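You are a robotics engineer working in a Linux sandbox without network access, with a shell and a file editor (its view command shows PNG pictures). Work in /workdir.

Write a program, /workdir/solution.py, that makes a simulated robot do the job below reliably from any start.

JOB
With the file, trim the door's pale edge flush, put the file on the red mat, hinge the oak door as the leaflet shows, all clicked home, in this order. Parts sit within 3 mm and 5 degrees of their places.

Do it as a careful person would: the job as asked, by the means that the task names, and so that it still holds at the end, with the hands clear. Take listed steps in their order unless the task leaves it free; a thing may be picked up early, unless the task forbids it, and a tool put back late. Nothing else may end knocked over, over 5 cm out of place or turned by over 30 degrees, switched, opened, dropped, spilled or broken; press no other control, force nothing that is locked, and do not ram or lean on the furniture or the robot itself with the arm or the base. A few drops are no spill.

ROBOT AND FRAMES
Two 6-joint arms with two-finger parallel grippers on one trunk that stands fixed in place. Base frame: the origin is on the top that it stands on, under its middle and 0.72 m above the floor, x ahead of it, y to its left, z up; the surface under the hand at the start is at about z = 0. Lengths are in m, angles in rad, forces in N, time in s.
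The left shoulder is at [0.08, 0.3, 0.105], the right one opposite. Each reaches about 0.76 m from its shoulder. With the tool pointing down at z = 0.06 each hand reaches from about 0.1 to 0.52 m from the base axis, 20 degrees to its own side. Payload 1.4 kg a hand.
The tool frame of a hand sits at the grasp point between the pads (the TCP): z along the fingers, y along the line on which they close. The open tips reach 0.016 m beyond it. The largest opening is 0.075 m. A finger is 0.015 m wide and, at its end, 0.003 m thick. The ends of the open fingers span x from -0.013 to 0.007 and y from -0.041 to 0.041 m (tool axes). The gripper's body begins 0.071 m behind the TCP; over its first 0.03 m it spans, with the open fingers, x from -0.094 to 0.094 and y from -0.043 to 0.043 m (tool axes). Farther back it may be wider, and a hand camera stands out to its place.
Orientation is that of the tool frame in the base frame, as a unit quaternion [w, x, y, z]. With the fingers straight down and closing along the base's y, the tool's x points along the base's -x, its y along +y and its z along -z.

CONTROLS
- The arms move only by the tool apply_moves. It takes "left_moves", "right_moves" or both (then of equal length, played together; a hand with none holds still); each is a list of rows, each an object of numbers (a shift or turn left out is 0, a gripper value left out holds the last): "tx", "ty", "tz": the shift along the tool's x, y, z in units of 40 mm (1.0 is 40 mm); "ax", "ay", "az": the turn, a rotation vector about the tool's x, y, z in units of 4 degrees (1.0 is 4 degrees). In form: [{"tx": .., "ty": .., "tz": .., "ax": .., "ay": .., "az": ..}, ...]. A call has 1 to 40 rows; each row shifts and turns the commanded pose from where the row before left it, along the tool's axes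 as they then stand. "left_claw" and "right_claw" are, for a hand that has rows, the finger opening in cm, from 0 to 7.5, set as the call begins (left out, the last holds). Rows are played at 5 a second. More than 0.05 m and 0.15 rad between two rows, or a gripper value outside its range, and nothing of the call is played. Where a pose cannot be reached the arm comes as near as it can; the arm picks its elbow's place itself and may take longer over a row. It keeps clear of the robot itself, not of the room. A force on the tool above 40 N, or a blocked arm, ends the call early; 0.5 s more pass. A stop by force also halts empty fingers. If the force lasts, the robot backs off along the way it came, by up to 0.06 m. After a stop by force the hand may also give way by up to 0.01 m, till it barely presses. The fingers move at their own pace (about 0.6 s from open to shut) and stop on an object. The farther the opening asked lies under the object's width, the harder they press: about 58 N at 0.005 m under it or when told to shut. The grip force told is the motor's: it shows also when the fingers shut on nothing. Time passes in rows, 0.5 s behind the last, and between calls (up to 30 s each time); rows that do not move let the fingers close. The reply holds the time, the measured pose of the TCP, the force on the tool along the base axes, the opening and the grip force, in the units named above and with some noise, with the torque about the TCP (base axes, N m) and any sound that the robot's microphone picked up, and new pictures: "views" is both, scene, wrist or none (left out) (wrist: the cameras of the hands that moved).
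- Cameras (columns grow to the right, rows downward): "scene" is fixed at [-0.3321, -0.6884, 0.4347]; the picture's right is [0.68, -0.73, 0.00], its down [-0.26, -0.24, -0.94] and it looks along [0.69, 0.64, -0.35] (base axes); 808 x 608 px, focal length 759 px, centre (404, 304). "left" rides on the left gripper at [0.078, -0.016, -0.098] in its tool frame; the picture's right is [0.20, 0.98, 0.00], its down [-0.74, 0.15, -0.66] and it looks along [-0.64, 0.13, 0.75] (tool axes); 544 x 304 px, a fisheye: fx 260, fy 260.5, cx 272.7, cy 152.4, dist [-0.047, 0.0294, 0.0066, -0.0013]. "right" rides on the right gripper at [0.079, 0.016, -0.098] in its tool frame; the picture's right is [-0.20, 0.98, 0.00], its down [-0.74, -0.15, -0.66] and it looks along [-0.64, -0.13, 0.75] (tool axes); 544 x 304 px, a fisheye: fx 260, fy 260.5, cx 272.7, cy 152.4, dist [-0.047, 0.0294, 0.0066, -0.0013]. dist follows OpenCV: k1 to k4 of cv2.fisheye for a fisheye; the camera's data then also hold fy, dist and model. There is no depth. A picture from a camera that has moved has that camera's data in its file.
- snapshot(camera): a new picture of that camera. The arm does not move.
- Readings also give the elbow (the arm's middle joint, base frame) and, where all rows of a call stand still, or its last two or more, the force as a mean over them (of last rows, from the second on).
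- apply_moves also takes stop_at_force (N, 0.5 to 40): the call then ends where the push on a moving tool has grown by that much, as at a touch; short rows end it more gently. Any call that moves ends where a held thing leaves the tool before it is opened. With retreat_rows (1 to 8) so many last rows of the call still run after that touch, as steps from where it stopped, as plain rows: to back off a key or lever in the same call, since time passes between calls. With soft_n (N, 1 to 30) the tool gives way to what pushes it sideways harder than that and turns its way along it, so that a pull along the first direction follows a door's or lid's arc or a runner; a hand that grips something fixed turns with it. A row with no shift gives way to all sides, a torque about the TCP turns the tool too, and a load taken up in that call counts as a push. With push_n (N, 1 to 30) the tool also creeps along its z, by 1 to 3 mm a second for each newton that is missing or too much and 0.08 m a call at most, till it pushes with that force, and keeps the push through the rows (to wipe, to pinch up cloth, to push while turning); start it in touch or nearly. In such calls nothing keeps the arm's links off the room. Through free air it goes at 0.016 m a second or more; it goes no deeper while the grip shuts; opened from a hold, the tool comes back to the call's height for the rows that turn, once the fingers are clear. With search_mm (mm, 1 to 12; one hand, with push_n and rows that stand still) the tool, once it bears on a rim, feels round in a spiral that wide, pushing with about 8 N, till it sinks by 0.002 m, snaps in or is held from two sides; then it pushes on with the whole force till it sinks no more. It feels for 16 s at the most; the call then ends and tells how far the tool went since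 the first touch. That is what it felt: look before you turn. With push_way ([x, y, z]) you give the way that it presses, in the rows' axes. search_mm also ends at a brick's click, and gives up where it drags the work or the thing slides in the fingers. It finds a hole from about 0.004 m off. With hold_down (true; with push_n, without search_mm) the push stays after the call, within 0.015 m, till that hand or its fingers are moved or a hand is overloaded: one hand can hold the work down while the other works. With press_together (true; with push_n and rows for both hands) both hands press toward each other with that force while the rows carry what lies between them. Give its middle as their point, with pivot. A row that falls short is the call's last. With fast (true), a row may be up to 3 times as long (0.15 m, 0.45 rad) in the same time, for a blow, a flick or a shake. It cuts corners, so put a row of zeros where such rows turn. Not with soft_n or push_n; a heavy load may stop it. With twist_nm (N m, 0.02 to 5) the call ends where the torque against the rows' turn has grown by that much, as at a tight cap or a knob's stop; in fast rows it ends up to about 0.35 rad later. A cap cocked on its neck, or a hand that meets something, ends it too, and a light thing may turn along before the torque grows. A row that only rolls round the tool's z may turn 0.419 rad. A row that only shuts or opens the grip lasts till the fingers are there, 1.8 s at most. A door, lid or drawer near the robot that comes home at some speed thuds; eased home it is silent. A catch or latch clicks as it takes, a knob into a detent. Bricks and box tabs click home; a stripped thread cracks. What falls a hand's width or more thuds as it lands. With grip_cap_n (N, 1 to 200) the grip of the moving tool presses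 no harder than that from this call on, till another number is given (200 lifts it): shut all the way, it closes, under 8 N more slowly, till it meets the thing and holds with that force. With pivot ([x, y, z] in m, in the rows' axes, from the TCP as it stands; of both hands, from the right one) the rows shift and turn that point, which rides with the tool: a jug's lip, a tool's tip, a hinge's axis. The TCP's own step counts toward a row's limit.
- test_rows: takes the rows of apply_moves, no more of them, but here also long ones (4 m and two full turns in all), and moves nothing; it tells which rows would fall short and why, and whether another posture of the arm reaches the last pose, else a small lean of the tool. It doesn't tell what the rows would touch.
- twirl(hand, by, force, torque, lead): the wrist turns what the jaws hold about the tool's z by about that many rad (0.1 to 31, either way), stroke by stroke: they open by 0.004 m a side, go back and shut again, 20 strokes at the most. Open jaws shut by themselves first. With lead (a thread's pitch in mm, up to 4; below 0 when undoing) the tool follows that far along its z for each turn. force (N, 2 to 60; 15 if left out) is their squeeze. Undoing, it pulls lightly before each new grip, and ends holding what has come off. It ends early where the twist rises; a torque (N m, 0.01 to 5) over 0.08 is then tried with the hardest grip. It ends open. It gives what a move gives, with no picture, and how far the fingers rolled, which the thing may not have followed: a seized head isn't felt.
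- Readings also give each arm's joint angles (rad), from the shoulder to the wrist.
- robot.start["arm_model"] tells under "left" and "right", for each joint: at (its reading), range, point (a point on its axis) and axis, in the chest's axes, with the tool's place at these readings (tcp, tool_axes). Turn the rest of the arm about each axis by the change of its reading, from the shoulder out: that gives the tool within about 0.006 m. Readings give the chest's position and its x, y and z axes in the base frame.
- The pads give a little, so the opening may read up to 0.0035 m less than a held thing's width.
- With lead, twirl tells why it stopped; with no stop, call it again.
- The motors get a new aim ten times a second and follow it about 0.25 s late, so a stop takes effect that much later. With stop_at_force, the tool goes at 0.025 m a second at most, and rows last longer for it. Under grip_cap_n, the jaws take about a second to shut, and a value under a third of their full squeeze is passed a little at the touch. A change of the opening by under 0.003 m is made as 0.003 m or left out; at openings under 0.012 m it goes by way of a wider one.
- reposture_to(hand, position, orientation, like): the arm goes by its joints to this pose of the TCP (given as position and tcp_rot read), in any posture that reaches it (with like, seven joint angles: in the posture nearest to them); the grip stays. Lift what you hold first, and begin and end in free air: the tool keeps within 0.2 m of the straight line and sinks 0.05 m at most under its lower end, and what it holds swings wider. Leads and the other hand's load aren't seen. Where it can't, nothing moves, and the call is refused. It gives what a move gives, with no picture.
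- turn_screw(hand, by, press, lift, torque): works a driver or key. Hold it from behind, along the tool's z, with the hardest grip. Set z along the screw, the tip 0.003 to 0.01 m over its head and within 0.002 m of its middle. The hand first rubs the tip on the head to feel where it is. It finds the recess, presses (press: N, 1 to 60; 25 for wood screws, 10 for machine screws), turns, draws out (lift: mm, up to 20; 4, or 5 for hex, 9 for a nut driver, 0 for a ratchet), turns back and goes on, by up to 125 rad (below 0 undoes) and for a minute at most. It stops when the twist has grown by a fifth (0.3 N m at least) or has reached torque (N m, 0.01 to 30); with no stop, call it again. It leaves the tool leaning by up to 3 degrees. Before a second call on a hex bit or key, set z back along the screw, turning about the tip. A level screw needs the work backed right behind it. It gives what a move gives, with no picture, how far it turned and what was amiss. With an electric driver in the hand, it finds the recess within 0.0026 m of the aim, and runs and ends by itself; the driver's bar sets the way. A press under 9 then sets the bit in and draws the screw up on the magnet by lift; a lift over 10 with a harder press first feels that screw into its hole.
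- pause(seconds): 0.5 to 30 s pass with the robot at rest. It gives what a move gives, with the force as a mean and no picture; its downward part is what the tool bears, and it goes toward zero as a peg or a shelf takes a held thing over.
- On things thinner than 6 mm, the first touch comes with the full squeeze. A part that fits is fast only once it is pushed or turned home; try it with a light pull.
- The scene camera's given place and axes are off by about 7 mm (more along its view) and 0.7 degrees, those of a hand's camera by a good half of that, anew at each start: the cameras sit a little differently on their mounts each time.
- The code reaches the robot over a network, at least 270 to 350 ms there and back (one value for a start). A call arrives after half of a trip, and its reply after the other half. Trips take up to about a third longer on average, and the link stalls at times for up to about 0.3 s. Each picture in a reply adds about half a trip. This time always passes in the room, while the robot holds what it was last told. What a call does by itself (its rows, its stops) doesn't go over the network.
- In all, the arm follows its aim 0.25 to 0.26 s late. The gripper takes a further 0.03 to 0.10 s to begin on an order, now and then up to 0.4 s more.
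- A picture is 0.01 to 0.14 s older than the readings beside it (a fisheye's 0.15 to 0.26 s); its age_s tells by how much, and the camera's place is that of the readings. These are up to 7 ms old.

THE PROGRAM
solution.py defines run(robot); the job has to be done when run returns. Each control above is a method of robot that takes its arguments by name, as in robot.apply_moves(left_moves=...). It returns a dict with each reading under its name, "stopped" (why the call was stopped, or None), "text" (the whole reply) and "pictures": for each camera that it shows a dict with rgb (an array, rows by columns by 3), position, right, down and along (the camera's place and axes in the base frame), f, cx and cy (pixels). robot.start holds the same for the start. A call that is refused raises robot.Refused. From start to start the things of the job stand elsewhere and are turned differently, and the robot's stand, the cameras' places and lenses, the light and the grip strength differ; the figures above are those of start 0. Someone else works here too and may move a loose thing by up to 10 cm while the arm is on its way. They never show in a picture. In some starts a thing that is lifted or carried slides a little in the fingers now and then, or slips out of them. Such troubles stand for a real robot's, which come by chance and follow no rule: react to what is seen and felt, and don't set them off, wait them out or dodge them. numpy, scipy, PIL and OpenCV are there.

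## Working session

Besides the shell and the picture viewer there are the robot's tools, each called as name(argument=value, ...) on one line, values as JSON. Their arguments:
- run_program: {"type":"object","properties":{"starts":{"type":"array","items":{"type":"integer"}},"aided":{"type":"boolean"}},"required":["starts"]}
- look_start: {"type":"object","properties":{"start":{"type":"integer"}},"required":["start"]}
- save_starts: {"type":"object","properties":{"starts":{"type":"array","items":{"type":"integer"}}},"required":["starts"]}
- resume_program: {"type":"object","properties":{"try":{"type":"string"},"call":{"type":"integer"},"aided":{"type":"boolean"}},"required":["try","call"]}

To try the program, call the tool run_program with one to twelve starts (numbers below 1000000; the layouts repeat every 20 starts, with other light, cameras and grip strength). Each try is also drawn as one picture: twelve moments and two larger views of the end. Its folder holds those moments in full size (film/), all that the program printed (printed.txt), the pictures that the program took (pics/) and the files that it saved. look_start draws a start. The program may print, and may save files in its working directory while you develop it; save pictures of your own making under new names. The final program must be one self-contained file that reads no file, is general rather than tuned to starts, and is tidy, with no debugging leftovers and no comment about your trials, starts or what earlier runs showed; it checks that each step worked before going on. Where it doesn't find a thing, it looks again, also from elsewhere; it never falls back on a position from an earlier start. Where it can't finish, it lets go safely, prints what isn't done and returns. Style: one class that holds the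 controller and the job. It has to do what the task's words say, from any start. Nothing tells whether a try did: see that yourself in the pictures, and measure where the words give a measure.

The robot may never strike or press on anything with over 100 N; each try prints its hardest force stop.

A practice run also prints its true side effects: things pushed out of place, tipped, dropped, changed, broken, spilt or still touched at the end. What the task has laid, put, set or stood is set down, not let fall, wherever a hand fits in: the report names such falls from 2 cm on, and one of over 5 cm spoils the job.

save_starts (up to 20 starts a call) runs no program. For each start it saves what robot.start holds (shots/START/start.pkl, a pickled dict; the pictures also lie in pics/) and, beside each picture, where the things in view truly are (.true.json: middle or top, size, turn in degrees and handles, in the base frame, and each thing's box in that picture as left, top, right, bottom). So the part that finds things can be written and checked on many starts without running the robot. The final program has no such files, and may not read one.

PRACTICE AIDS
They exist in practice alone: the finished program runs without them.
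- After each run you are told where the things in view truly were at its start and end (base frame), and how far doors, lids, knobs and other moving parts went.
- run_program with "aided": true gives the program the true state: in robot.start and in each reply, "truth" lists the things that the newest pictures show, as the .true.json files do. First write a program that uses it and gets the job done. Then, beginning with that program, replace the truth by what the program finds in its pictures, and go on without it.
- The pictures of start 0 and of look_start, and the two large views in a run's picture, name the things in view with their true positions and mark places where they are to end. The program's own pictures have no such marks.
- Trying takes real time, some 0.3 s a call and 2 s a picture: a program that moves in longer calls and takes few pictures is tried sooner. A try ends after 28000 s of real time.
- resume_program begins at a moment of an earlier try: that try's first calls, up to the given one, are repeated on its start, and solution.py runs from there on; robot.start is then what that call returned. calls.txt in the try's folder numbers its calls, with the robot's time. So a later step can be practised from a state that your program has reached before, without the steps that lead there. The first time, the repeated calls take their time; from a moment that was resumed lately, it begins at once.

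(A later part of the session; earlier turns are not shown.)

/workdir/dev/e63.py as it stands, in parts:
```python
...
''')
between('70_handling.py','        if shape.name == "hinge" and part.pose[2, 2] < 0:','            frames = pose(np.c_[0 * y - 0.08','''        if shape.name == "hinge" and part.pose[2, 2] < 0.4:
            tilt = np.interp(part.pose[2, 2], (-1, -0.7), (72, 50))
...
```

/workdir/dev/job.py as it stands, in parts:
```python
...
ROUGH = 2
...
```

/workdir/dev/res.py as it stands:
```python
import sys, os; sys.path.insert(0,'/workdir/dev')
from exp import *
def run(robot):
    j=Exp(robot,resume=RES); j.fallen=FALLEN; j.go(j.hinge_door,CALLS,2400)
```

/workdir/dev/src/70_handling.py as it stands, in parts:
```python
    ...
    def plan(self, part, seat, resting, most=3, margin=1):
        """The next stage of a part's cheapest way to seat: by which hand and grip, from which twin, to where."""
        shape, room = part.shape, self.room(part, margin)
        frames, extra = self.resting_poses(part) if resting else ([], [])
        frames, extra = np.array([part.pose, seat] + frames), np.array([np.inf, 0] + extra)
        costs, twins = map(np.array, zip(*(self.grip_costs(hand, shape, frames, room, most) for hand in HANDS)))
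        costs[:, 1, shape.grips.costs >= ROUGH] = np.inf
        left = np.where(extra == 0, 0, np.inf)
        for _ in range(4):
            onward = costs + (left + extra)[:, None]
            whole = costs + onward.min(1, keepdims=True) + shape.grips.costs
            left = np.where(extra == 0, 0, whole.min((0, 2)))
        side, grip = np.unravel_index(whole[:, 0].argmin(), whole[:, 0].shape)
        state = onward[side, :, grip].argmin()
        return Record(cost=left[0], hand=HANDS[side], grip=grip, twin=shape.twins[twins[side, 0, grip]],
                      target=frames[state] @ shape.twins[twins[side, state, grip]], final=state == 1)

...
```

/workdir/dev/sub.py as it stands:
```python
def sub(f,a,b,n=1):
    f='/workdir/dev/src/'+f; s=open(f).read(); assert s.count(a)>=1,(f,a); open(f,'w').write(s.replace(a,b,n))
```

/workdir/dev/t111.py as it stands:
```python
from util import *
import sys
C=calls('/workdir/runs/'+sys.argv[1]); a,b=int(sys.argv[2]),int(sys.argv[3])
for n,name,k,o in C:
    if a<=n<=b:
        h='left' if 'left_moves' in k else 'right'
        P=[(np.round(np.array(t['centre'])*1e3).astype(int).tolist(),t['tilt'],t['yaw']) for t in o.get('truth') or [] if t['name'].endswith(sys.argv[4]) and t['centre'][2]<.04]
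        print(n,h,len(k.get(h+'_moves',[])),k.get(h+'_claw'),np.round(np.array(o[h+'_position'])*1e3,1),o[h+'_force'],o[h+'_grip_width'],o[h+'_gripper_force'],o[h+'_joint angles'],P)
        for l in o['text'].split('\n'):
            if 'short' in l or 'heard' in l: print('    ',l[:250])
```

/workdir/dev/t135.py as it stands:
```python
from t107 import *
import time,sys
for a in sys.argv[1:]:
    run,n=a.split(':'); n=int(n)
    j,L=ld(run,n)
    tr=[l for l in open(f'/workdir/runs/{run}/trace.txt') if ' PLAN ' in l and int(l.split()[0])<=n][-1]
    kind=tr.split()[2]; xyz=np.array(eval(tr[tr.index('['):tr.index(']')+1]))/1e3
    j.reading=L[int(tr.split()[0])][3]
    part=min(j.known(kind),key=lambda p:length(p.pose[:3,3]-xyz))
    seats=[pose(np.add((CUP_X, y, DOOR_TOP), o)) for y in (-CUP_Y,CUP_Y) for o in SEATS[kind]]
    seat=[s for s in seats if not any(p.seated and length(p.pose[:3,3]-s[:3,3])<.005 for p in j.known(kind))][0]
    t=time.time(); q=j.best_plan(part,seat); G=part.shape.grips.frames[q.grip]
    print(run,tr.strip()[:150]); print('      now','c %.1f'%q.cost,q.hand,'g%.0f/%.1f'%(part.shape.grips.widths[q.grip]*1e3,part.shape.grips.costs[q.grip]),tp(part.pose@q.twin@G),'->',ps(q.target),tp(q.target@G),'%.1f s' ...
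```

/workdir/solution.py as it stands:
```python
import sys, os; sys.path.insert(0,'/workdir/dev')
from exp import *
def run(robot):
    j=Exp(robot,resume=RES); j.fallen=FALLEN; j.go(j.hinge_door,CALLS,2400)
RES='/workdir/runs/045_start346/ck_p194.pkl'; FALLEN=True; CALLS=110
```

```bash
cd /workdir; grep -v "stroked\|  rub\|stretch\|creep" runs/046_start346/trace.txt | cut -c1-190 | head -50; grep -n "call" runs/046_start346/calls.txt | head -3
```

```text
checkpoint hinge call 194 real 1 wait 0 cpu 2
194 PLAN hinge [-119, 335, 18] t0 h-0 c 2.0 left g15/0.0 y-0 p20 s-0 -> [28, -85, 50] t0 h0 y-0 p20 s0 final
195 v1001 hover hinge [-120, 335, 18] t0 h-0 share 0.21 err [-0.4, -0.3, 0.4] t0 y-90.0 moved [-0.4, 0.0, 0.0, -0.0, 0.0, 0.3]
200  shut miss [-0.0, 0.2, 1.4, 0.1, -0.7, 0.2] w 0.0154
202 v1002  in hand [-0.1, -1.0, -0.1] share 0.23 agree 0.94 [24, -85, 68] t1 h-0 err [-1.1, -0.3, 0.2] t1 y-90.0
205    back [-0.56 -1.06 -0.47]
206 v1003  in hand [0.3, -0.4, 0.4] share 0.26 agree 0.97 [28, -85, 50] t0 h0 err [-0.9, -1.0, -0.2] t0 y-90.0
206 v1003   shake drift [0.9, -0.2, -0.4] seen [0.3, -0.0, 0.3, 0.2, 0.1, 0.1] agree 0.97 err [-0.9, -1.0, -0.2] t0 y-90.0
217 v1011 examine hinge [-1, 215, 39] t180 h-13 share 0.18 err [-0.2, -1.3, -1.5] t180 y76.0
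217 PLAN hinge [-1, 215, 39] t180 h-13 c 7.0 left g36/3.5 y77 p-44 s-0 -> [-80, -80, 80] t72 h-120 y-30 p64 s0 stage
218 v1012 hover hinge [-1, 214, 39] t180 h-13 share 0.33 err [-0.1, -1.8, -1.5] t180 y76.0 moved [0.0, -0.7, 0.0, 0.0, -0.0, 0.4]
221  shut miss [0.5, -0.2, -0.6, -0.1, -0.0, 0.2] w 0.0358
223 v1013  in hand [0.0, -0.9, 2.3] share 0.18 agree 0.65 [-82, -79, 92] t75 h-120 err [1.8, -1.2, 0.0] t73 y152.0
231 v1015 examine hinge [-88, -75, 66] t19 h-102 share 0.28 err [-1.0, -0.1, 1.0] t19 y169.0
231 PLAN hinge [-88, -75, 66] t19 h-102 c 1.0 left g15/0.0 y-102 p9 s-0 -> [28, 85, 50] t0 h0 y-0 p28 s0 final
232 v1016 hover hinge [-88, -75, 66] t19 h-103 share 0.19 err [-1.5, -0.0, 1.0] t19 y169.0 moved [-0.2, 0.0, 0.0, -0.0, 0.0, -0.8]
235  shut miss [-0.5, 0.8, 0.5, 0.1, 0.1, 0.2] w 0.0154
237 v1017  in hand [1.7, -0.3, 1.5] share 0.19 agree 0.93 [23, 85, 69] t2 h-0 err [-0.3, -0.6, 0.1] t1 y-91.0
240    back [-0.71 -0.41 -4.22]
241 v1018  in hand [1.5, -1.2, -0.7] share 0.22 agree 0.92 [26, 85, 51] t1 h-0 err [-0.4, -0.7, 0.6] t1 y-90.0
241 v1018   shake drift [0.0, 0.2, 0.4] seen [-1.1, 0.5, 0.9, 0.4, -0.5, -0.2] agree 0.92 err [-0.4, -0.7, 0.6] t1 y-90.0
244 PLAN pin [0, 299, 18] t0 h-0 c 1.0 left g13/0.4 y-0 p20 s-0 -> [18, -109, 53] t0 h-60 y-60 p20 s0 final
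245 v1019 hover pin [0, 299, 18] t0 h-0 share 0.30 err [0.2, -0.6, -0.4] t0 y-90.0 moved [0.3, 0.2, 0.0, 0.0, 0.0, 0.0]
248  shut miss [0.4, -0.5, 0.0, -0.3, 0.1, 0.4] w 0.011
250    yaw -0.085 1.0 0.241
252 v1021   touch [1.7, 2.0, -0.9] agree 0.92 err [-0.4, -0.5, -1.3] t1 y-150.0
254    back [ 1.02  1.51 -0.17]
255 v1022   shake drift [2.5, -0.4, -1.2] seen [2.4, -0.4, -1.0, -0.1, -0.3, -0.1] agree 0.95 err [2.4, -1.4, -0.5] t1 y-150.0
256    push 18 [-0.4, 0.4, -3.8] F [0.1, -0.9, 13.6]
257 !!  heard: snap
257    push 22 [-0.1, 0.5, -8.3] F [1.2, -1.0, 17.7]
261 PLAN pin [0, 254, 17] t0 h0 c 0.9 left g13/0.4 y0 p12 s-0 -> [18, -61, 53] t0 h-45 y-45 p12 s0 final
262 v1023 hover pin [1, 255, 17] t0 h0 share 0.44 err [-0.1, -0.5, -0.9] t0 y-91.0 moved [0.9, 0.4, 0.0, 0.0, 0.0, 0.0]
266  shut miss [-0.1, 0.0, -0.2, -0.2, 0.2, -0.0] w 0.0112
270 v1025   touch [-0.8, 0.2, -0.9] agree 0.86 err [-0.3, -0.6, -1.3] t0 y-136.0
273    back [ 0.93  0.71 -0.26]
274 v1026   shake drift [0.1, -0.2, -2.3] seen [0.8, 0.6, -2.4, 0.1, 0.1, 0.1] agree 0.90 err [0.8, -0.4, -0.5] t0 y-136.0
275 !!  heard: snap
275    push 18 [0.0, 0.0, -6.1] F [-0.4, -1.3, 15.1]
279 PLAN pin [0, 210, 18] t0 h-17 c 0.5 left g13/0.0 y-17 p0 s0 -> [18, 61, 53] t0 h-60 y-60 p0 s0 final
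280 v1027 hover pin [-1, 210, 18] t0 h-17 share 0.37 err [-0.6, -0.2, -0.5] t0 y-77.0 moved [-0.8, 0.3, 0.0, 0.0, 0.0, 0.0]
284  shut miss [-0.1, 0.0, 0.1, -0.0, 0.1, 0.3] w 0.0114
286    yaw 0.085 0.5 0.321
288 v1029   touch [-0.3, -1.0, -0.5] agree 0.92 err [-0.6, -0.4, -0.9] t1 y-120.0
294    back [ 1.35  0.93 -0.37]
295 v1030   shake drift [0.1, -0.2, -0.8] seen [-0.5, 0.1, -1.4, -0.1, 0.4, 0.2] agree 0.84 err [-0.5, -0.9, -1.1] t0 y-120.0
296 !!  heard: snap
296    push 18 [0.3, 0.0, -7.0] F [0.4, 0.6, 11.4]
300 PLAN pin [0, 344, 17] t0 h9 c 0.7 left g13/0.0 y9 p-0 s-0 -> [18, 109, 53] t0 h-30 y-30 p0 s0 final
301 v1031 hover pin [0, 344, 17] t0 h9 share 0.39 err [0.3, -0.6, -1.0] t0 y-90.0 moved [-0.1, 0.1, 0.0, 0.0, 0.0, 0.0]
```

```bash
cd /workdir/dev; (cat res.py; echo "RES='/workdir/runs/045_start341/ck_p225.pkl'; FALLEN=False; CALLS=60") > ../solution.py; rm -rf src_046; cp -r src src_046
```

```text
(no output)
```

resume_program(try="045_start341", call=225, aided=true)

```text
start 341: the program ran to its end; ended at 1139 s after 60 calls; force stops 0; side effects: none; picture: runs/047_start341/film.png
truly, at the start (base frame, m): file middle [0.319, -0.325, 0.028], turned 30.0 degrees; small oak door middle [0.269, -0.02, 0.041], turned -90.0 degrees; red mat top [0.319, -0.325, 0.021], turned -90.0 degrees; cup hinge middle [0.225, 0.215, 0.023], turned -90.0 degrees; cup hinge middle [0.225, 0.315, 0.023], turned -90.0 degrees; expanding pin middle [0.133, 0.229, 0.011], turned -127.0 degrees; expanding pin middle [0.319, 0.235, 0.017], turned -90.0 degrees; arm cover middle [0.394, 0.215, 0.019], turned -90.0 degrees; expanding pin middle [0.319, 0.28, 0.017], turned -90.0 degrees; expanding pin middle [0.319, 0.325, 0.017], turned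 -90.0 degrees; arm cover middle [0.394, 0.265, 0.019], turned -90.0 degrees; hinge leaflet middle [0.594, -0.245, 0.133], turned -90.0 degrees; press leaflet middle [0.594, 0.205, 0.133], turned -90.0 degrees; door job board middle [0.319, -0.02, 0.021], turned -90.0 degrees; rough pine batten middle [0.81, -0.382, 0.014], turned 90.0 degrees; white spirit bottle middle [0.76, -0.04, 0.122], turned 70.0 degrees
truly, at the end (base frame, m): file middle [0.323, -0.324, 0.028], turned 30.0 degrees; small oak door middle [0.269, -0.019, 0.041], turned -90.0 degrees; red mat top [0.319, -0.325, 0.021], turned -90.0 degrees; cup hinge middle [0.372, -0.104, 0.055], turned -90.0 degrees; cup hinge middle [0.373, 0.066, 0.056], turned -90.0 degrees; expanding pin middle [0.337, 0.09, 0.06], turned 86.0 degrees; expanding pin middle [0.337, -0.128, 0.052], turned -128.0 degrees; arm cover middle [0.394, 0.215, 0.019], turned -90.0 degrees; expanding pin middle [0.337, -0.08, 0.052], turned -145.0 degrees; expanding pin middle [0.337, 0.042, 0.052], turned -159.0 degrees; arm cover middle [0.394, 0.265, 0.019], turned -90.0 degrees; door job board middle [0.319, -0.02, 0.021], turned -90.0 degrees; press leaflet middle [0.594, 0.205, 0.133], turned -90.0 degrees; hinge leaflet middle [0.594, -0.245, 0.133], turned -90.0 degrees; white spirit bottle middle [0.76, -0.04, 0.122], turned 70.0 degrees
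CAPPED
 end call 285 real 319 wait 272 cpu 49
```

```bash
cd /workdir; grep -v "stroked\|  rub\|stretch\|creep" runs/047_start341/trace.txt | cut -c1-190 | head -40; python dev/t111.py 047_start341 226 236 pin 2>&1 | cut -c1-200
```

```text
checkpoint hinge call 225 real 1 wait 0 cpu 2
225 PLAN pin [-185, 249, 11] t0 h-0 c 10.8 left g15/4.1 y-0 p6 s16 -> [-55, 200, 30] t0 h-45 y-45 p6 s16 stage
226 v1001 hover pin [-186, 249, 11] t0 h-0 share 0.37 err [0.4, -0.3, -0.6] t0 y-127.0 moved [-0.5, -0.4, 0.0, 0.0, 0.0, 0.0]
231  shut miss [-1.0, -0.7, -0.3, -0.0, 0.7, -0.1] w 0.0127
240 v1004 examine pin [-49, 185, 28] t38 h-77 share -0.04 err [23.5, 1.2, -2.2] t180 y90.0
245 v1009 examine pin [-72, 182, 28] t180 h-65 share 0.26 err [-0.1, -1.1, 0.3] t180 y90.0
245 PLAN pin [-72, 182, 28] t180 h115 c 9.5 left g13/0.4 y-65 p44 s-0 -> [-45, 385, 24] t90 h45 y90 p-46 s0 stage
246 v1010 hover pin [-72, 182, 28] t180 h115 share 0.10 err [-0.1, -1.0, 0.3] t180 y90.0 moved [-0.1, 0.0, 0.0, 0.0, 0.0, 0.0]
251  shut miss [-0.3, -1.4, 1.1, -0.3, -0.0, -0.5] w 0.0115
260 v1013 examine pin [-45, 384, 25] t90 h-91 share 0.38 err [0.2, -1.0, 0.4] t91 y-177.0
260 PLAN pin [-45, 384, 25] t90 h-91 c 3.5 left g13/0.4 y89 p42 s0 -> [18, 109, 53] t0 h60 y60 p-48 s0 final
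261 v1014 hover pin [-45, 384, 25] t90 h-91 share 0.12 err [0.5, -1.0, 0.4] t91 y-177.0 moved [0.3, -0.0, 0.0, 0.0, 0.0, 0.0]
266  shut miss [-0.3, -1.5, -0.4, 0.1, 0.3, -0.2] w 0.0112
270 v1016   touch [-0.9, 2.6, -0.6] agree 0.80 err [-0.5, -1.1, 2.0] t1 y86.0
279 v1018   touch [-1.0, 1.3, 3.2] agree 0.84 err [-0.5, -1.4, 2.8] t0 y87.0
281    back [ 0.25 -1.29 -0.69]
282 v1019   shake drift [0.2, -0.3, -0.4] seen [0.4, 0.1, -0.8, 0.2, -0.2, -0.0] agree 0.78 err [0.4, -0.9, -0.5] t1 y86.0
CAPPED
end call 285 real 319 wait 272 cpu 49
226 left 21 2.4 [147.  214.   52.7] [0.1, -0.2, 0.6] 0.0225 0.1 [0.853, -0.328, 0.0, 2.396, 1.19, 1.82, 0.852] [([133, 229, 11], 0, -127.0)]
227 left 5 None [131.  222.1  32.2] [-0.2, -1.3, 4.4] 0.0225 0.1 [0.899, -0.363, 0.0, 2.503, 1.134, 1.817, 0.908] [([133, 229, 11], 0, -127.0)]
228 left 1 None [130.1 221.5  30.9] [-0.4, -0.6, 3.4] 0.0222 0.0 [0.902, -0.361, 0.0, 2.51, 1.129, 1.813, 0.911] [([133, 229, 11], 0, -127.0)]
229 left 1 None [128.5 221.9  29. ] [0.0, -0.9, 3.4] 0.0225 0.0 [0.915, -0.367, 0.0, 2.519, 1.124, 1.817, 0.913] [([133, 229, 11], 0, -127.0)]
230 left 1 None [129.4 222.1  29.4] [-1.6, -0.4, 4.1] 0.0222 0.1 [0.902, -0.353, 0.0, 2.512, 1.126, 1.812, 0.911] [([133, 229, 11], 0, -127.0)]
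231 left 5 0.0 [129.5 221.3  29. ] [-0.9, -1.3, -0.1] 0.0127 57.7 [0.899, -0.353, 0.0, 2.512, 1.122, 1.808, 0.906] [([134, 229, 11], 0, -127.0)]
232 left 6 None [140.6 222.1  52.9] [-1.7, 0.9, -0.6] 0.0125 58.1 [0.845, -0.356, 0.0, 2.416, 1.215, 1.819, 0.85] [([144, 229, 35], 1, -127.0)]
233 left 17 None [260.  174.9  61.1] [0.2, -0.6, 0.6] 0.0125 57.6 [0.756, -0.066, 0.0, 2.159, 0.92, 1.841, -0.044] []
234 left 3 None [259.4 174.7  48.6] [-0.8, -0.5, 0.3] 0.0125 58.0 [0.756, -0.049, 0.0, 2.192, 0.873, 1.838, -0.047] [([265, 181, 30], 4, -171.0)]
235 left 4 None [258.9 174.1  47.2] [-0.1, -0.4, 4.9] 0.0123 58.1 [0.756, -0.049, 0.0, 2.197, 0.866, 1.833, -0.045] [([264, 181, 29], 4, -172.0)]
236 left 3 None [258.8 174.2  48.2] [0.1, 0.1, 0.0] 0.0115 57.7 [0.754, -0.054, 0.0, 2.197, 0.867, 1.829, -0.047] [([264, 180, 29], 10, -172.0)]
```

```bash
cd /workdir/dev; cat > e65.py <<'E'
from e20 import *
sub('70_handling.py','''        costs[:, 1, shape.grips.costs >= ROUGH] = np.inf
''','''        costs[:, 1] += np.where(shape.grips.costs >= ROUGH, np.inf, 4 * np.clip((seat @ shape.grips.frames)[:, 2, 0] - 0.4, 0, None))
''')
E
python e65.py; sh build.sh; OMP_NUM_THREADS=1 python -W ignore t135.py 047_start341:262; cd ..; OMP_NUM_THREADS=1 timeout 250 python -W ignore dev/mock.py 036_start234 hinge 1 2>&1 | tail -3; cp dev/full.py solution.py
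```

```text
047_start341 260 PLAN pin [-45, 384, 25] t90 h-91 c 3.5 left g13/0.4 y89 p42 s0 -> [18, 109, 53] t0 h60 y60 p-48 s0 final
      now c 4.7 left g13/0.4 y89 p46 s0 -> [18, 109, 53] t0 h60 y60 p-44 s0 2.7 s
CAPPED
 end call 251 real 42 wait 0 cpu 42
```

run_program(starts=[381,385,389,390,391,394,396,397,380,384,395,399], aided=true)

```text
start 381: the program ran to its end; ended at 1208 s after 308 calls; force stops 0; side effects: none; picture: runs/048_start381/film.png
truly, at the start (base frame, m): file middle [0.319, -0.325, 0.028], turned 30.0 degrees; small oak door middle [0.269, -0.02, 0.041], turned -90.0 degrees; red mat top [0.319, -0.325, 0.021], turned -90.0 degrees; cup hinge middle [0.225, 0.215, 0.023], turned -90.0 degrees; cup hinge middle [0.225, 0.315, 0.023], turned -90.0 degrees; expanding pin middle [0.133, 0.229, 0.011], turned -127.0 degrees; expanding pin middle [0.319, 0.235, 0.017], turned -90.0 degrees; arm cover middle [0.394, 0.215, 0.019], turned -90.0 degrees; expanding pin middle [0.319, 0.28, 0.017], turned -90.0 degrees; expanding pin middle [0.319, 0.325, 0.017], turned -90.0 degrees; arm cover middle [0.394, 0.265, 0.019], turned -90.0 degrees; hinge leaflet middle [0.594, -0.245, 0.133], turned -90.0 degrees; press leaflet middle [0.594, 0.205, 0.133], turned -90.0 degrees; door job board middle [0.319, -0.02, 0.021], turned -90.0 degrees; rough pine batten middle [0.81, -0.382, 0.014], turned 90.0 degrees; white spirit bottle middle [0.76, -0.04, 0.122], turned 70.0 degrees
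truly, at the end (base frame, m): file middle [0.316, -0.324, 0.028], turned 30.0 degrees; small oak door middle [0.27, -0.019, 0.041], turned -90.0 degrees; red mat top [0.319, -0.325, 0.021], turned -90.0 degrees; cup hinge middle [0.373, -0.104, 0.055], turned -90.0 degrees; cup hinge middle [0.372, 0.066, 0.055], turned -90.0 degrees; expanding pin middle [0.337, 0.09, 0.052], turned 96.0 degrees; expanding pin middle [0.338, -0.128, 0.052], turned -128.0 degrees; arm cover middle [0.387, 0.066, 0.073], turned -90.0 degrees; expanding pin middle [0.338, -0.08, 0.052], turned -145.0 degrees; expanding pin middle [0.338, 0.042, 0.052], turned -153.0 degrees; arm cover middle [0.387, -0.104, 0.074], turned -90.0 degrees; hinge leaflet middle [0.594, -0.245, 0.133], turned -90.0 degrees; press leaflet middle [0.594, 0.205, 0.133], turned -90.0 degrees; door job board middle [0.319, -0.02, 0.021], turned -90.0 degrees
The edge is flush, the file is on the mat and the door is hinged.
RESULT None
 end call 308 real 1951 wait 1656 cpu 138

start 385: the program ran to its end; ended at 1169 s after 308 calls; force stops 0; side effects: none; picture: runs/048_start385/film.png
truly, at the start (base frame, m): file middle [0.369, -0.225, 0.028], turned 30.0 degrees; small oak door middle [0.319, 0.08, 0.041], turned -90.0 degrees; red mat top [0.369, -0.225, 0.021], turned -90.0 degrees; cup hinge middle [0.275, 0.315, 0.023], turned -90.0 degrees; cup hinge middle [0.192, 0.442, 0.02], turned -135.0 degrees; expanding pin middle [0.369, 0.29, 0.017], turned -90.0 degrees; arm cover middle [0.444, 0.315, 0.019], turned -90.0 degrees; expanding pin middle [0.369, 0.38, 0.017], turned -90.0 degrees; expanding pin middle [0.29, 0.523, 0.011], turned 70.0 degrees; arm cover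 middle [0.444, 0.365, 0.019], turned -90.0 degrees; press leaflet middle [0.644, 0.305, 0.133], turned -90.0 degrees; door job board middle [0.369, 0.08, 0.021], turned -90.0 degrees; hinge leaflet middle [0.644, -0.145, 0.133], turned -90.0 degrees
truly, at the end (base frame, m): file middle [0.371, -0.224, 0.028], turned 30.0 degrees; small oak door middle [0.319, 0.08, 0.041], turned -90.0 degrees; red mat top [0.369, -0.225, 0.021], turned -90.0 degrees; cup hinge middle [0.423, -0.004, 0.055], turned -90.0 degrees; cup hinge middle [0.422, 0.165, 0.055], turned -90.0 degrees; expanding pin middle [0.387, 0.02, 0.052], turned -134.0 degrees; expanding pin middle [0.387, 0.19, 0.052], turned 171.0 degrees; arm cover middle [0.436, 0.165, 0.073], turned -90.0 degrees; expanding pin middle [0.387, 0.142, 0.052], turned -173.0 degrees; expanding pin middle [0.388, -0.028, 0.053], turned -83.0 degrees; arm cover middle [0.437, -0.004, 0.073], turned -90.0 degrees; press leaflet middle [0.644, 0.305, 0.133], turned -90.0 degrees; door job board middle [0.369, 0.08, 0.021], turned -90.0 degrees
The edge is flush, the file is on the mat and the door is hinged.
RESULT None
 end call 308 real 1901 wait 1626 cpu 109

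start 389: the program ran to its end; ended at 1268 s after 341 calls; force stops 0; side effects: none; picture: runs/048_start389/film.png
truly, at the start (base frame, m): file middle [0.319, -0.325, 0.028], turned 30.0 degrees; small oak door middle [0.269, -0.02, 0.041], turned -90.0 degrees; red mat top [0.319, -0.325, 0.021], turned -90.0 degrees; cup hinge middle [0.225, 0.215, 0.023], turned -90.0 degrees; cup hinge middle [0.225, 0.315, 0.023], turned -90.0 degrees; expanding pin middle [0.319, 0.19, 0.017], turned -90.0 degrees; expanding pin middle [0.132, 0.203, 0.011], turned -113.0 degrees; arm cover middle [0.394, 0.215, 0.019], turned -90.0 degrees; expanding pin middle [0.319, 0.28, 0.017], turned -90.0 degrees; expanding pin middle [0.347, 0.42, 0.011], turned -37.0 degrees; arm cover middle [0.394, 0.265, 0.019], turned -90.0 degrees; hinge leaflet middle [0.594, -0.245, 0.133], turned -90.0 degrees; press leaflet middle [0.594, 0.205, 0.133], turned -90.0 degrees; door job board middle [0.319, -0.02, 0.021], turned -90.0 degrees; rough pine batten middle [0.81, -0.382, 0.014], turned 90.0 degrees; white spirit bottle middle [0.76, -0.04, 0.122], turned 70.0 degrees
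truly, at the end (base frame, m): file middle [0.322, -0.323, 0.028], turned 30.0 degrees; small oak door middle [0.269, -0.02, 0.041], turned -90.0 degrees; red mat top [0.319, -0.325, 0.021], turned -90.0 degrees; cup hinge middle [0.371, -0.105, 0.055], turned -90.0 degrees; cup hinge middle [0.372, 0.065, 0.055], turned -90.0 degrees; expanding pin middle [0.337, -0.081, 0.052], turned -127.0 degrees; expanding pin middle [0.337, 0.089, 0.052], turned -158.0 degrees; arm cover middle [0.386, -0.105, 0.073], turned -90.0 degrees; expanding pin middle [0.336, -0.129, 0.052], turned -146.0 degrees; expanding pin middle [0.337, 0.041, 0.052], turned -6.0 degrees; arm cover middle [0.386, 0.065, 0.073], turned -90.0 degrees; hinge leaflet middle [0.594, -0.245, 0.133], turned -90.0 degrees; press leaflet middle [0.594, 0.205, 0.133], turned -90.0 degrees; door job board middle [0.319, -0.02, 0.021], turned -90.0 degrees
The edge is flush, the file is on the mat and the door is hinged.
RESULT None
 end call 341 real 1912 wait 1653 cpu 111

start 390: the program ran to its end; ended at 2318 s after 485 calls; force stops 0; side effects: none; picture: runs/048_start390/film.png
truly, at the start (base frame, m): file middle [0.369, -0.175, 0.028], turned 30.0 degrees; small oak door middle [0.319, 0.13, 0.041], turned -90.0 degrees; red mat top [0.369, -0.175, 0.021], turned -90.0 degrees; cup hinge middle [0.275, 0.365, 0.023], turned -90.0 degrees; cup hinge middle [0.325, 0.555, 0.02], turned -159.0 degrees; expanding pin middle [0.184, 0.066, 0.011], turned 33.0 degrees; expanding pin middle [0.369, 0.385, 0.017], turned -90.0 degrees; arm cover middle [0.18, 0.38, 0.011], turned -89.0 degrees; expanding pin middle [0.178, 0.348, 0.006], turned 83.0 degrees; expanding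 pin middle [0.257, 0.476, 0.017], turned 138.0 degrees; arm cover middle [0.178, 0.441, 0.011], turned 84.0 degrees; hinge leaflet middle [0.644, -0.095, 0.133], turned -90.0 degrees; door job board middle [0.369, 0.13, 0.021], turned -90.0 degrees
truly, at the end (base frame, m): file middle [0.372, -0.171, 0.028], turned 30.0 degrees; small oak door middle [0.319, 0.13, 0.041], turned -90.0 degrees; red mat top [0.369, -0.175, 0.021], turned -90.0 degrees; cup hinge middle [0.423, 0.045, 0.056], turned -90.0 degrees; cup hinge middle [0.422, 0.215, 0.056], turned -89.0 degrees; expanding pin middle [0.387, 0.069, 0.052], turned -13.0 degrees; expanding pin middle [0.387, 0.021, 0.052], turned -162.0 degrees; arm cover middle [0.179, 0.38, 0.011], turned -90.0 degrees; expanding pin middle [0.083, 0.337, 0.007], turned -78.0 degrees; expanding pin middle [0.387, 0.191, 0.052], turned 88.0 degrees; arm cover middle [0.175, 0.441, 0.009], turned 90.0 degrees; door job board middle [0.369, 0.13, 0.021], turned -90.0 degrees; press leaflet middle [0.644, 0.355, 0.133], turned -90.0 degrees
Not done: not every pin is fitted, and the steps after that are left.
RESULT None
 end call 485 real 2958 wait 2362 cpu 392

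start 391: the program ran to its end; ended at 1416 s after 371 calls; force stops 0; side effects: none; picture: runs/048_start391/film.png
truly, at the start (base frame, m): file middle [0.369, -0.375, 0.028], turned 30.0 degrees; small oak door middle [0.319, -0.07, 0.041], turned -90.0 degrees; red mat top [0.369, -0.375, 0.021], turned -90.0 degrees; cup hinge middle [0.275, 0.165, 0.023], turned -90.0 degrees; cup hinge middle [0.275, 0.265, 0.023], turned -90.0 degrees; expanding pin middle [0.369, 0.185, 0.017], turned -90.0 degrees; arm cover middle [0.444, 0.165, 0.019], turned -90.0 degrees; expanding pin middle [0.369, 0.23, 0.017], turned -90.0 degrees; expanding pin middle [0.369, 0.275, 0.017], turned -90.0 degrees; arm cover middle [0.444, 0.215, 0.019], turned -90.0 degrees; hinge leaflet middle [0.644, -0.295, 0.133], turned -90.0 degrees; door job board middle [0.369, -0.07, 0.021], turned -90.0 degrees; press leaflet middle [0.644, 0.155, 0.133], turned -90.0 degrees
truly, at the end (base frame, m): file middle [0.37, -0.373, 0.028], turned 30.0 degrees; small oak door middle [0.319, -0.069, 0.041], turned -90.0 degrees; red mat top [0.369, -0.375, 0.021], turned -90.0 degrees; cup hinge middle [0.422, -0.154, 0.055], turned -90.0 degrees; cup hinge middle [0.422, 0.016, 0.055], turned -90.0 degrees; expanding pin middle [0.387, 0.04, 0.052], turned 161.0 degrees; expanding pin middle [0.387, -0.178, 0.052], turned -123.0 degrees; arm cover middle [0.436, -0.154, 0.073], turned 90.0 degrees; expanding pin middle [0.387, -0.008, 0.052], turned -136.0 degrees; expanding pin middle [0.387, -0.13, 0.052], turned -152.0 degrees; arm cover middle [0.436, 0.016, 0.073], turned -90.0 degrees; door job board middle [0.369, -0.07, 0.021], turned -90.0 degrees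; hinge leaflet middle [0.644, -0.295, 0.133], turned -90.0 degrees
The edge is flush, the file is on the mat and the door is hinged.
RESULT None
 end call 371 real 2181 wait 1851 cpu 147

start 394: the program ran to its end; ended at 1690 s after 435 calls; force stops 0; side effects: none; picture: runs/048_start394/film.png
truly, at the start (base frame, m): file middle [0.369, -0.375, 0.028], turned 30.0 degrees; small oak door middle [0.319, -0.07, 0.041], turned -90.0 degrees; red mat top [0.369, -0.375, 0.021], turned -90.0 degrees; cup hinge middle [0.275, 0.165, 0.023], turned -90.0 degrees; cup hinge middle [0.275, 0.265, 0.023], turned -90.0 degrees; expanding pin middle [0.369, 0.14, 0.017], turned -90.0 degrees; expanding pin middle [0.16, 0.112, 0.011], turned 82.0 degrees; arm cover middle [0.176, 0.185, 0.009], turned 6.0 degrees; expanding pin middle [0.408, 0.371, 0.006], turned -171.0 degrees; expanding pin middle [0.274, 0.369, 0.011], turned 45.0 degrees; arm cover middle [0.444, 0.215, 0.019], turned -90.0 degrees; hinge leaflet middle [0.644, -0.295, 0.133], turned -90.0 degrees; door job board middle [0.369, -0.07, 0.021], turned -90.0 degrees; press leaflet middle [0.644, 0.155, 0.133], turned -90.0 degrees
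truly, at the end (base frame, m): file middle [0.37, -0.374, 0.028], turned 30.0 degrees; small oak door middle [0.319, -0.069, 0.041], turned -90.0 degrees; red mat top [0.369, -0.375, 0.021], turned -90.0 degrees; cup hinge middle [0.422, -0.154, 0.055], turned -90.0 degrees; cup hinge middle [0.422, 0.016, 0.055], turned -90.0 degrees; expanding pin middle [0.387, -0.178, 0.052], turned -126.0 degrees; expanding pin middle [0.386, 0.04, 0.052], turned -20.0 degrees; arm cover middle [0.436, 0.016, 0.073], turned 90.0 degrees; expanding pin middle [0.387, -0.008, 0.052], turned 76.0 degrees; expanding pin middle [0.387, -0.13, 0.052], turned -107.0 degrees; arm cover middle [0.436, -0.154, 0.073], turned 90.0 degrees; hinge leaflet middle [0.644, -0.295, 0.133], turned -90.0 degrees; door job board middle [0.369, -0.07, 0.021], turned -90.0 degrees; press leaflet middle [0.644, 0.155, 0.133], turned -90.0 degrees
The edge is flush, the file is on the mat and the door is hinged.
RESULT None
 end call 435 real 2341 wait 1962 cpu 206

start 396: the program ran to its end; ended at 1298 s after 341 calls; force stops 0; side effects: none; picture: runs/048_start396/film.png
truly, at the start (base frame, m): file middle [0.369, -0.275, 0.028], turned 30.0 degrees; small oak door middle [0.319, 0.03, 0.041], turned -90.0 degrees; red mat top [0.369, -0.275, 0.021], turned -90.0 degrees; cup hinge middle [0.275, 0.265, 0.023], turned -90.0 degrees; cup hinge middle [0.275, 0.365, 0.023], turned -90.0 degrees; expanding pin middle [0.369, 0.24, 0.017], turned -90.0 degrees; expanding pin middle [0.187, 0.407, 0.011], turned -59.0 degrees; arm cover middle [0.375, 0.48, 0.009], turned -91.0 degrees; expanding pin middle [0.369, 0.33, 0.017], turned -90.0 degrees; expanding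 pin middle [0.328, 0.463, 0.017], turned -35.0 degrees; arm cover middle [0.177, 0.333, 0.009], turned -158.0 degrees; hinge leaflet middle [0.644, -0.195, 0.133], turned -90.0 degrees; door job board middle [0.369, 0.03, 0.021], turned -90.0 degrees
truly, at the end (base frame, m): file middle [0.37, -0.27, 0.028], turned 30.0 degrees; small oak door middle [0.319, 0.031, 0.041], turned -90.0 degrees; red mat top [0.369, -0.275, 0.021], turned -90.0 degrees; cup hinge middle [0.423, -0.054, 0.055], turned -90.0 degrees; cup hinge middle [0.422, 0.116, 0.055], turned -90.0 degrees; expanding pin middle [0.388, -0.078, 0.052], turned -145.0 degrees; expanding pin middle [0.387, 0.092, 0.052], turned -124.0 degrees; arm cover middle [0.437, -0.054, 0.073], turned 90.0 degrees; expanding pin middle [0.387, -0.03, 0.052], turned -147.0 degrees; expanding pin middle [0.387, 0.14, 0.052], turned 172.0 degrees; arm cover middle [0.437, 0.116, 0.073], turned 90.0 degrees; press leaflet middle [0.644, 0.255, 0.133], turned -90.0 degrees; hinge leaflet middle [0.644, -0.195, 0.133], turned -90.0 degrees; door job board middle [0.369, 0.03, 0.021], turned -90.0 degrees
The edge is flush, the file is on the mat and the door is hinged.
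RESULT None
 end call 341 real 1944 wait 1637 cpu 139

start 397: the program ran to its end; ended at 1374 s after 347 calls; force stops 0; side effects: none; picture: runs/048_start397/film.png
truly, at the start (base frame, m): file middle [0.369, -0.375, 0.028], turned 30.0 degrees; small oak door middle [0.319, -0.07, 0.041], turned -90.0 degrees; red mat top [0.369, -0.375, 0.021], turned -90.0 degrees; cup hinge middle [0.275, 0.165, 0.023], turned -90.0 degrees; cup hinge middle [0.275, 0.265, 0.023], turned -90.0 degrees; expanding pin middle [0.145, 0.139, 0.006], turned 106.0 degrees; expanding pin middle [0.369, 0.185, 0.017], turned -90.0 degrees; arm cover middle [0.183, 0.238, 0.006], turned 0.0 degrees; expanding pin middle [0.369, 0.23, 0.017], turned -90.0 degrees; expanding pin middle [0.369, 0.275, 0.017], turned -90.0 degrees; arm cover middle [0.317, 0.376, 0.006], turned 106.0 degrees; hinge leaflet middle [0.644, -0.295, 0.133], turned -90.0 degrees; door job board middle [0.369, -0.07, 0.021], turned -90.0 degrees; press leaflet middle [0.644, 0.155, 0.133], turned -90.0 degrees
truly, at the end (base frame, m): file middle [0.372, -0.373, 0.028], turned 30.0 degrees; small oak door middle [0.318, -0.069, 0.041], turned -90.0 degrees; red mat top [0.369, -0.375, 0.021], turned -90.0 degrees; cup hinge middle [0.421, -0.154, 0.055], turned -90.0 degrees; cup hinge middle [0.421, 0.016, 0.055], turned -90.0 degrees; expanding pin middle [0.386, 0.04, 0.052], turned 36.0 degrees; expanding pin middle [0.386, -0.178, 0.052], turned -136.0 degrees; arm cover middle [0.436, -0.154, 0.073], turned -90.0 degrees; expanding pin middle [0.386, -0.008, 0.052], turned -142.0 degrees; expanding pin middle [0.386, -0.13, 0.052], turned -143.0 degrees; arm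 cover middle [0.436, 0.016, 0.073], turned 91.0 degrees; hinge leaflet middle [0.644, -0.295, 0.133], turned -90.0 degrees; door job board middle [0.369, -0.07, 0.021], turned -90.0 degrees; press leaflet middle [0.644, 0.155, 0.133], turned -90.0 degrees
The edge is flush, the file is on the mat and the door is hinged.
RESULT None
 end call 347 real 2059 wait 1692 cpu 175

start 380: the program ran to its end; ended at 1360 s after 357 calls; force stops 0; side effects: none; picture: runs/048_start380/film.png
truly, at the start (base frame, m): file middle [0.319, -0.325, 0.028], turned 30.0 degrees; small oak door middle [0.269, -0.02, 0.041], turned -90.0 degrees; red mat top [0.319, -0.325, 0.021], turned -90.0 degrees; cup hinge middle [0.225, 0.215, 0.023], turned -90.0 degrees; cup hinge middle [0.225, 0.315, 0.023], turned -90.0 degrees; expanding pin middle [0.319, 0.19, 0.017], turned -90.0 degrees; expanding pin middle [0.319, 0.235, 0.017], turned -90.0 degrees; arm cover middle [0.394, 0.215, 0.019], turned -90.0 degrees; expanding pin middle [0.293, 0.443, 0.011], turned -4.0 degrees; expanding pin middle [0.233, 0.477, 0.006], turned 176.0 degrees; arm cover middle [0.394, 0.265, 0.019], turned -90.0 degrees; hinge leaflet middle [0.594, -0.245, 0.133], turned -90.0 degrees; press leaflet middle [0.594, 0.205, 0.133], turned -90.0 degrees; door job board middle [0.319, -0.02, 0.021], turned -90.0 degrees; rough pine batten middle [0.81, -0.382, 0.014], turned 90.0 degrees
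truly, at the end (base frame, m): file middle [0.326, -0.322, 0.028], turned 30.0 degrees; small oak door middle [0.268, -0.019, 0.041], turned -90.0 degrees; red mat top [0.319, -0.325, 0.021], turned -90.0 degrees; cup hinge middle [0.371, -0.104, 0.055], turned -90.0 degrees; cup hinge middle [0.371, 0.065, 0.055], turned -90.0 degrees; expanding pin middle [0.337, -0.08, 0.052], turned -128.0 degrees; expanding pin middle [0.337, -0.128, 0.052], turned -142.0 degrees; arm cover middle [0.386, -0.104, 0.074], turned -90.0 degrees; expanding pin middle [0.336, 0.042, 0.052], turned 9.0 degrees; expanding pin middle [0.336, 0.09, 0.052], turned 85.0 degrees; arm cover middle [0.386, 0.065, 0.073], turned -90.0 degrees; hinge leaflet middle [0.594, -0.245, 0.133], turned -90.0 degrees; press leaflet middle [0.594, 0.205, 0.133], turned -90.0 degrees; door job board middle [0.319, -0.02, 0.021], turned -90.0 degrees
The edge is flush, the file is on the mat and the door is hinged.
RESULT None
 end call 357 real 2031 wait 1738 cpu 150

start 384: the program ran to its end; ended at 1405 s after 358 calls; force stops 0; side effects: none; picture: runs/048_start384/film.png
truly, at the start (base frame, m): file middle [0.369, -0.275, 0.028], turned 30.0 degrees; small oak door middle [0.319, 0.03, 0.041], turned -90.0 degrees; red mat top [0.369, -0.275, 0.021], turned -90.0 degrees; cup hinge middle [0.275, 0.265, 0.023], turned -90.0 degrees; cup hinge middle [0.275, 0.365, 0.023], turned -90.0 degrees; expanding pin middle [0.369, 0.24, 0.017], turned -90.0 degrees; expanding pin middle [0.259, 0.508, 0.006], turned 177.0 degrees; arm cover middle [0.444, 0.265, 0.019], turned -90.0 degrees; expanding pin middle [0.181, 0.47, 0.011], turned -90.0 degrees; expanding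 pin middle [0.136, 0.253, 0.006], turned 108.0 degrees; arm cover middle [0.444, 0.315, 0.019], turned -90.0 degrees; press leaflet middle [0.644, 0.255, 0.133], turned -90.0 degrees; hinge leaflet middle [0.644, -0.195, 0.133], turned -90.0 degrees; door job board middle [0.369, 0.03, 0.021], turned -90.0 degrees
truly, at the end (base frame, m): file middle [0.371, -0.275, 0.028], turned 30.0 degrees; small oak door middle [0.319, 0.031, 0.041], turned -90.0 degrees; red mat top [0.369, -0.275, 0.021], turned -90.0 degrees; cup hinge middle [0.422, -0.054, 0.055], turned -90.0 degrees; cup hinge middle [0.422, 0.116, 0.055], turned -89.0 degrees; expanding pin middle [0.387, -0.078, 0.052], turned -136.0 degrees; expanding pin middle [0.387, 0.092, 0.053], turned -89.0 degrees; arm cover middle [0.437, 0.117, 0.073], turned -90.0 degrees; expanding pin middle [0.387, -0.03, 0.053], turned 117.0 degrees; expanding pin middle [0.387, 0.14, 0.053], turned -22.0 degrees; arm cover middle [0.437, -0.054, 0.072], turned -90.0 degrees; press leaflet middle [0.644, 0.255, 0.133], turned -90.0 degrees; hinge leaflet middle [0.644, -0.195, 0.133], turned -90.0 degrees; door job board middle [0.369, 0.03, 0.021], turned -90.0 degrees
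The edge is flush, the file is on the mat and the door is hinged.
RESULT None
 end call 358 real 2057 wait 1737 cpu 140

start 395: the program ran to its end; ended at 1177 s after 315 calls; force stops 0; side effects: none; picture: runs/048_start395/film.png
truly, at the start (base frame, m): file middle [0.369, -0.275, 0.028], turned 30.0 degrees; small oak door middle [0.319, 0.03, 0.041], turned -90.0 degrees; red mat top [0.369, -0.275, 0.021], turned -90.0 degrees; cup hinge middle [0.275, 0.265, 0.023], turned -90.0 degrees; cup hinge middle [0.275, 0.365, 0.023], turned -90.0 degrees; expanding pin middle [0.369, 0.24, 0.017], turned -90.0 degrees; expanding pin middle [0.369, 0.285, 0.017], turned -90.0 degrees; arm cover middle [0.444, 0.265, 0.019], turned -90.0 degrees; expanding pin middle [0.305, 0.518, 0.006], turned -164.0 degrees; expanding pin middle [0.125, 0.395, 0.006], turned -91.0 degrees; arm cover middle [0.444, 0.315, 0.019], turned -90.0 degrees; press leaflet middle [0.644, 0.255, 0.133], turned -90.0 degrees; hinge leaflet middle [0.644, -0.195, 0.133], turned -90.0 degrees; door job board middle [0.369, 0.03, 0.021], turned -90.0 degrees
truly, at the end (base frame, m): file middle [0.37, -0.275, 0.028], turned 30.0 degrees; small oak door middle [0.319, 0.03, 0.041], turned -90.0 degrees; red mat top [0.369, -0.275, 0.021], turned -90.0 degrees; cup hinge middle [0.422, -0.055, 0.055], turned -90.0 degrees; cup hinge middle [0.422, 0.115, 0.056], turned -90.0 degrees; expanding pin middle [0.387, -0.031, 0.052], turned -124.0 degrees; expanding pin middle [0.387, -0.079, 0.052], turned -144.0 degrees; arm cover middle [0.437, -0.055, 0.073], turned -90.0 degrees; expanding pin middle [0.387, 0.139, 0.052], turned -97.0 degrees; expanding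 pin middle [0.387, 0.091, 0.052], turned -35.0 degrees; arm cover middle [0.437, 0.115, 0.073], turned -91.0 degrees; press leaflet middle [0.644, 0.255, 0.133], turned -90.0 degrees; hinge leaflet middle [0.644, -0.195, 0.133], turned -90.0 degrees; door job board middle [0.369, 0.03, 0.021], turned -90.0 degrees
The edge is flush, the file is on the mat and the door is hinged.
RESULT None
 end call 315 real 1880 wait 1611 cpu 105

start 399: the program ran to its end; ended at 1311 s after 364 calls; force stops 0; side effects: none; picture: runs/048_start399/film.png
truly, at the start (base frame, m): file middle [0.369, -0.375, 0.028], turned 30.0 degrees; small oak door middle [0.319, -0.07, 0.041], turned -90.0 degrees; red mat top [0.369, -0.375, 0.021], turned -90.0 degrees; cup hinge middle [0.275, 0.165, 0.023], turned -90.0 degrees; cup hinge middle [0.275, 0.265, 0.023], turned -90.0 degrees; expanding pin middle [0.369, 0.14, 0.017], turned -90.0 degrees; expanding pin middle [0.291, 0.369, 0.011], turned -46.0 degrees; arm cover middle [0.172, 0.123, 0.006], turned 159.0 degrees; expanding pin middle [0.183, 0.277, 0.011], turned 21.0 degrees; expanding pin middle [0.322, 0.422, 0.006], turned -169.0 degrees; arm cover middle [0.444, 0.215, 0.019], turned -90.0 degrees; hinge leaflet middle [0.644, -0.295, 0.133], turned -90.0 degrees; door job board middle [0.369, -0.07, 0.021], turned -90.0 degrees; press leaflet middle [0.644, 0.155, 0.133], turned -90.0 degrees
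truly, at the end (base frame, m): file middle [0.373, -0.374, 0.028], turned 30.0 degrees; small oak door middle [0.319, -0.069, 0.041], turned -90.0 degrees; red mat top [0.369, -0.375, 0.021], turned -90.0 degrees; cup hinge middle [0.422, -0.154, 0.055], turned -90.0 degrees; cup hinge middle [0.422, 0.016, 0.055], turned -90.0 degrees; expanding pin middle [0.387, -0.178, 0.052], turned -135.0 degrees; expanding pin middle [0.387, -0.13, 0.053], turned -6.0 degrees; arm cover middle [0.436, 0.016, 0.073], turned -90.0 degrees; expanding pin middle [0.387, -0.008, 0.052], turned -126.0 degrees; expanding pin middle [0.387, 0.04, 0.052], turned -47.0 degrees; arm cover middle [0.437, -0.154, 0.072], turned 90.0 degrees; door job board middle [0.369, -0.07, 0.021], turned -90.0 degrees; hinge leaflet middle [0.644, -0.295, 0.133], turned -90.0 degrees
The edge is flush, the file is on the mat and the door is hinged.
RESULT None
 end call 364 real 1995 wait 1724 cpu 113
```

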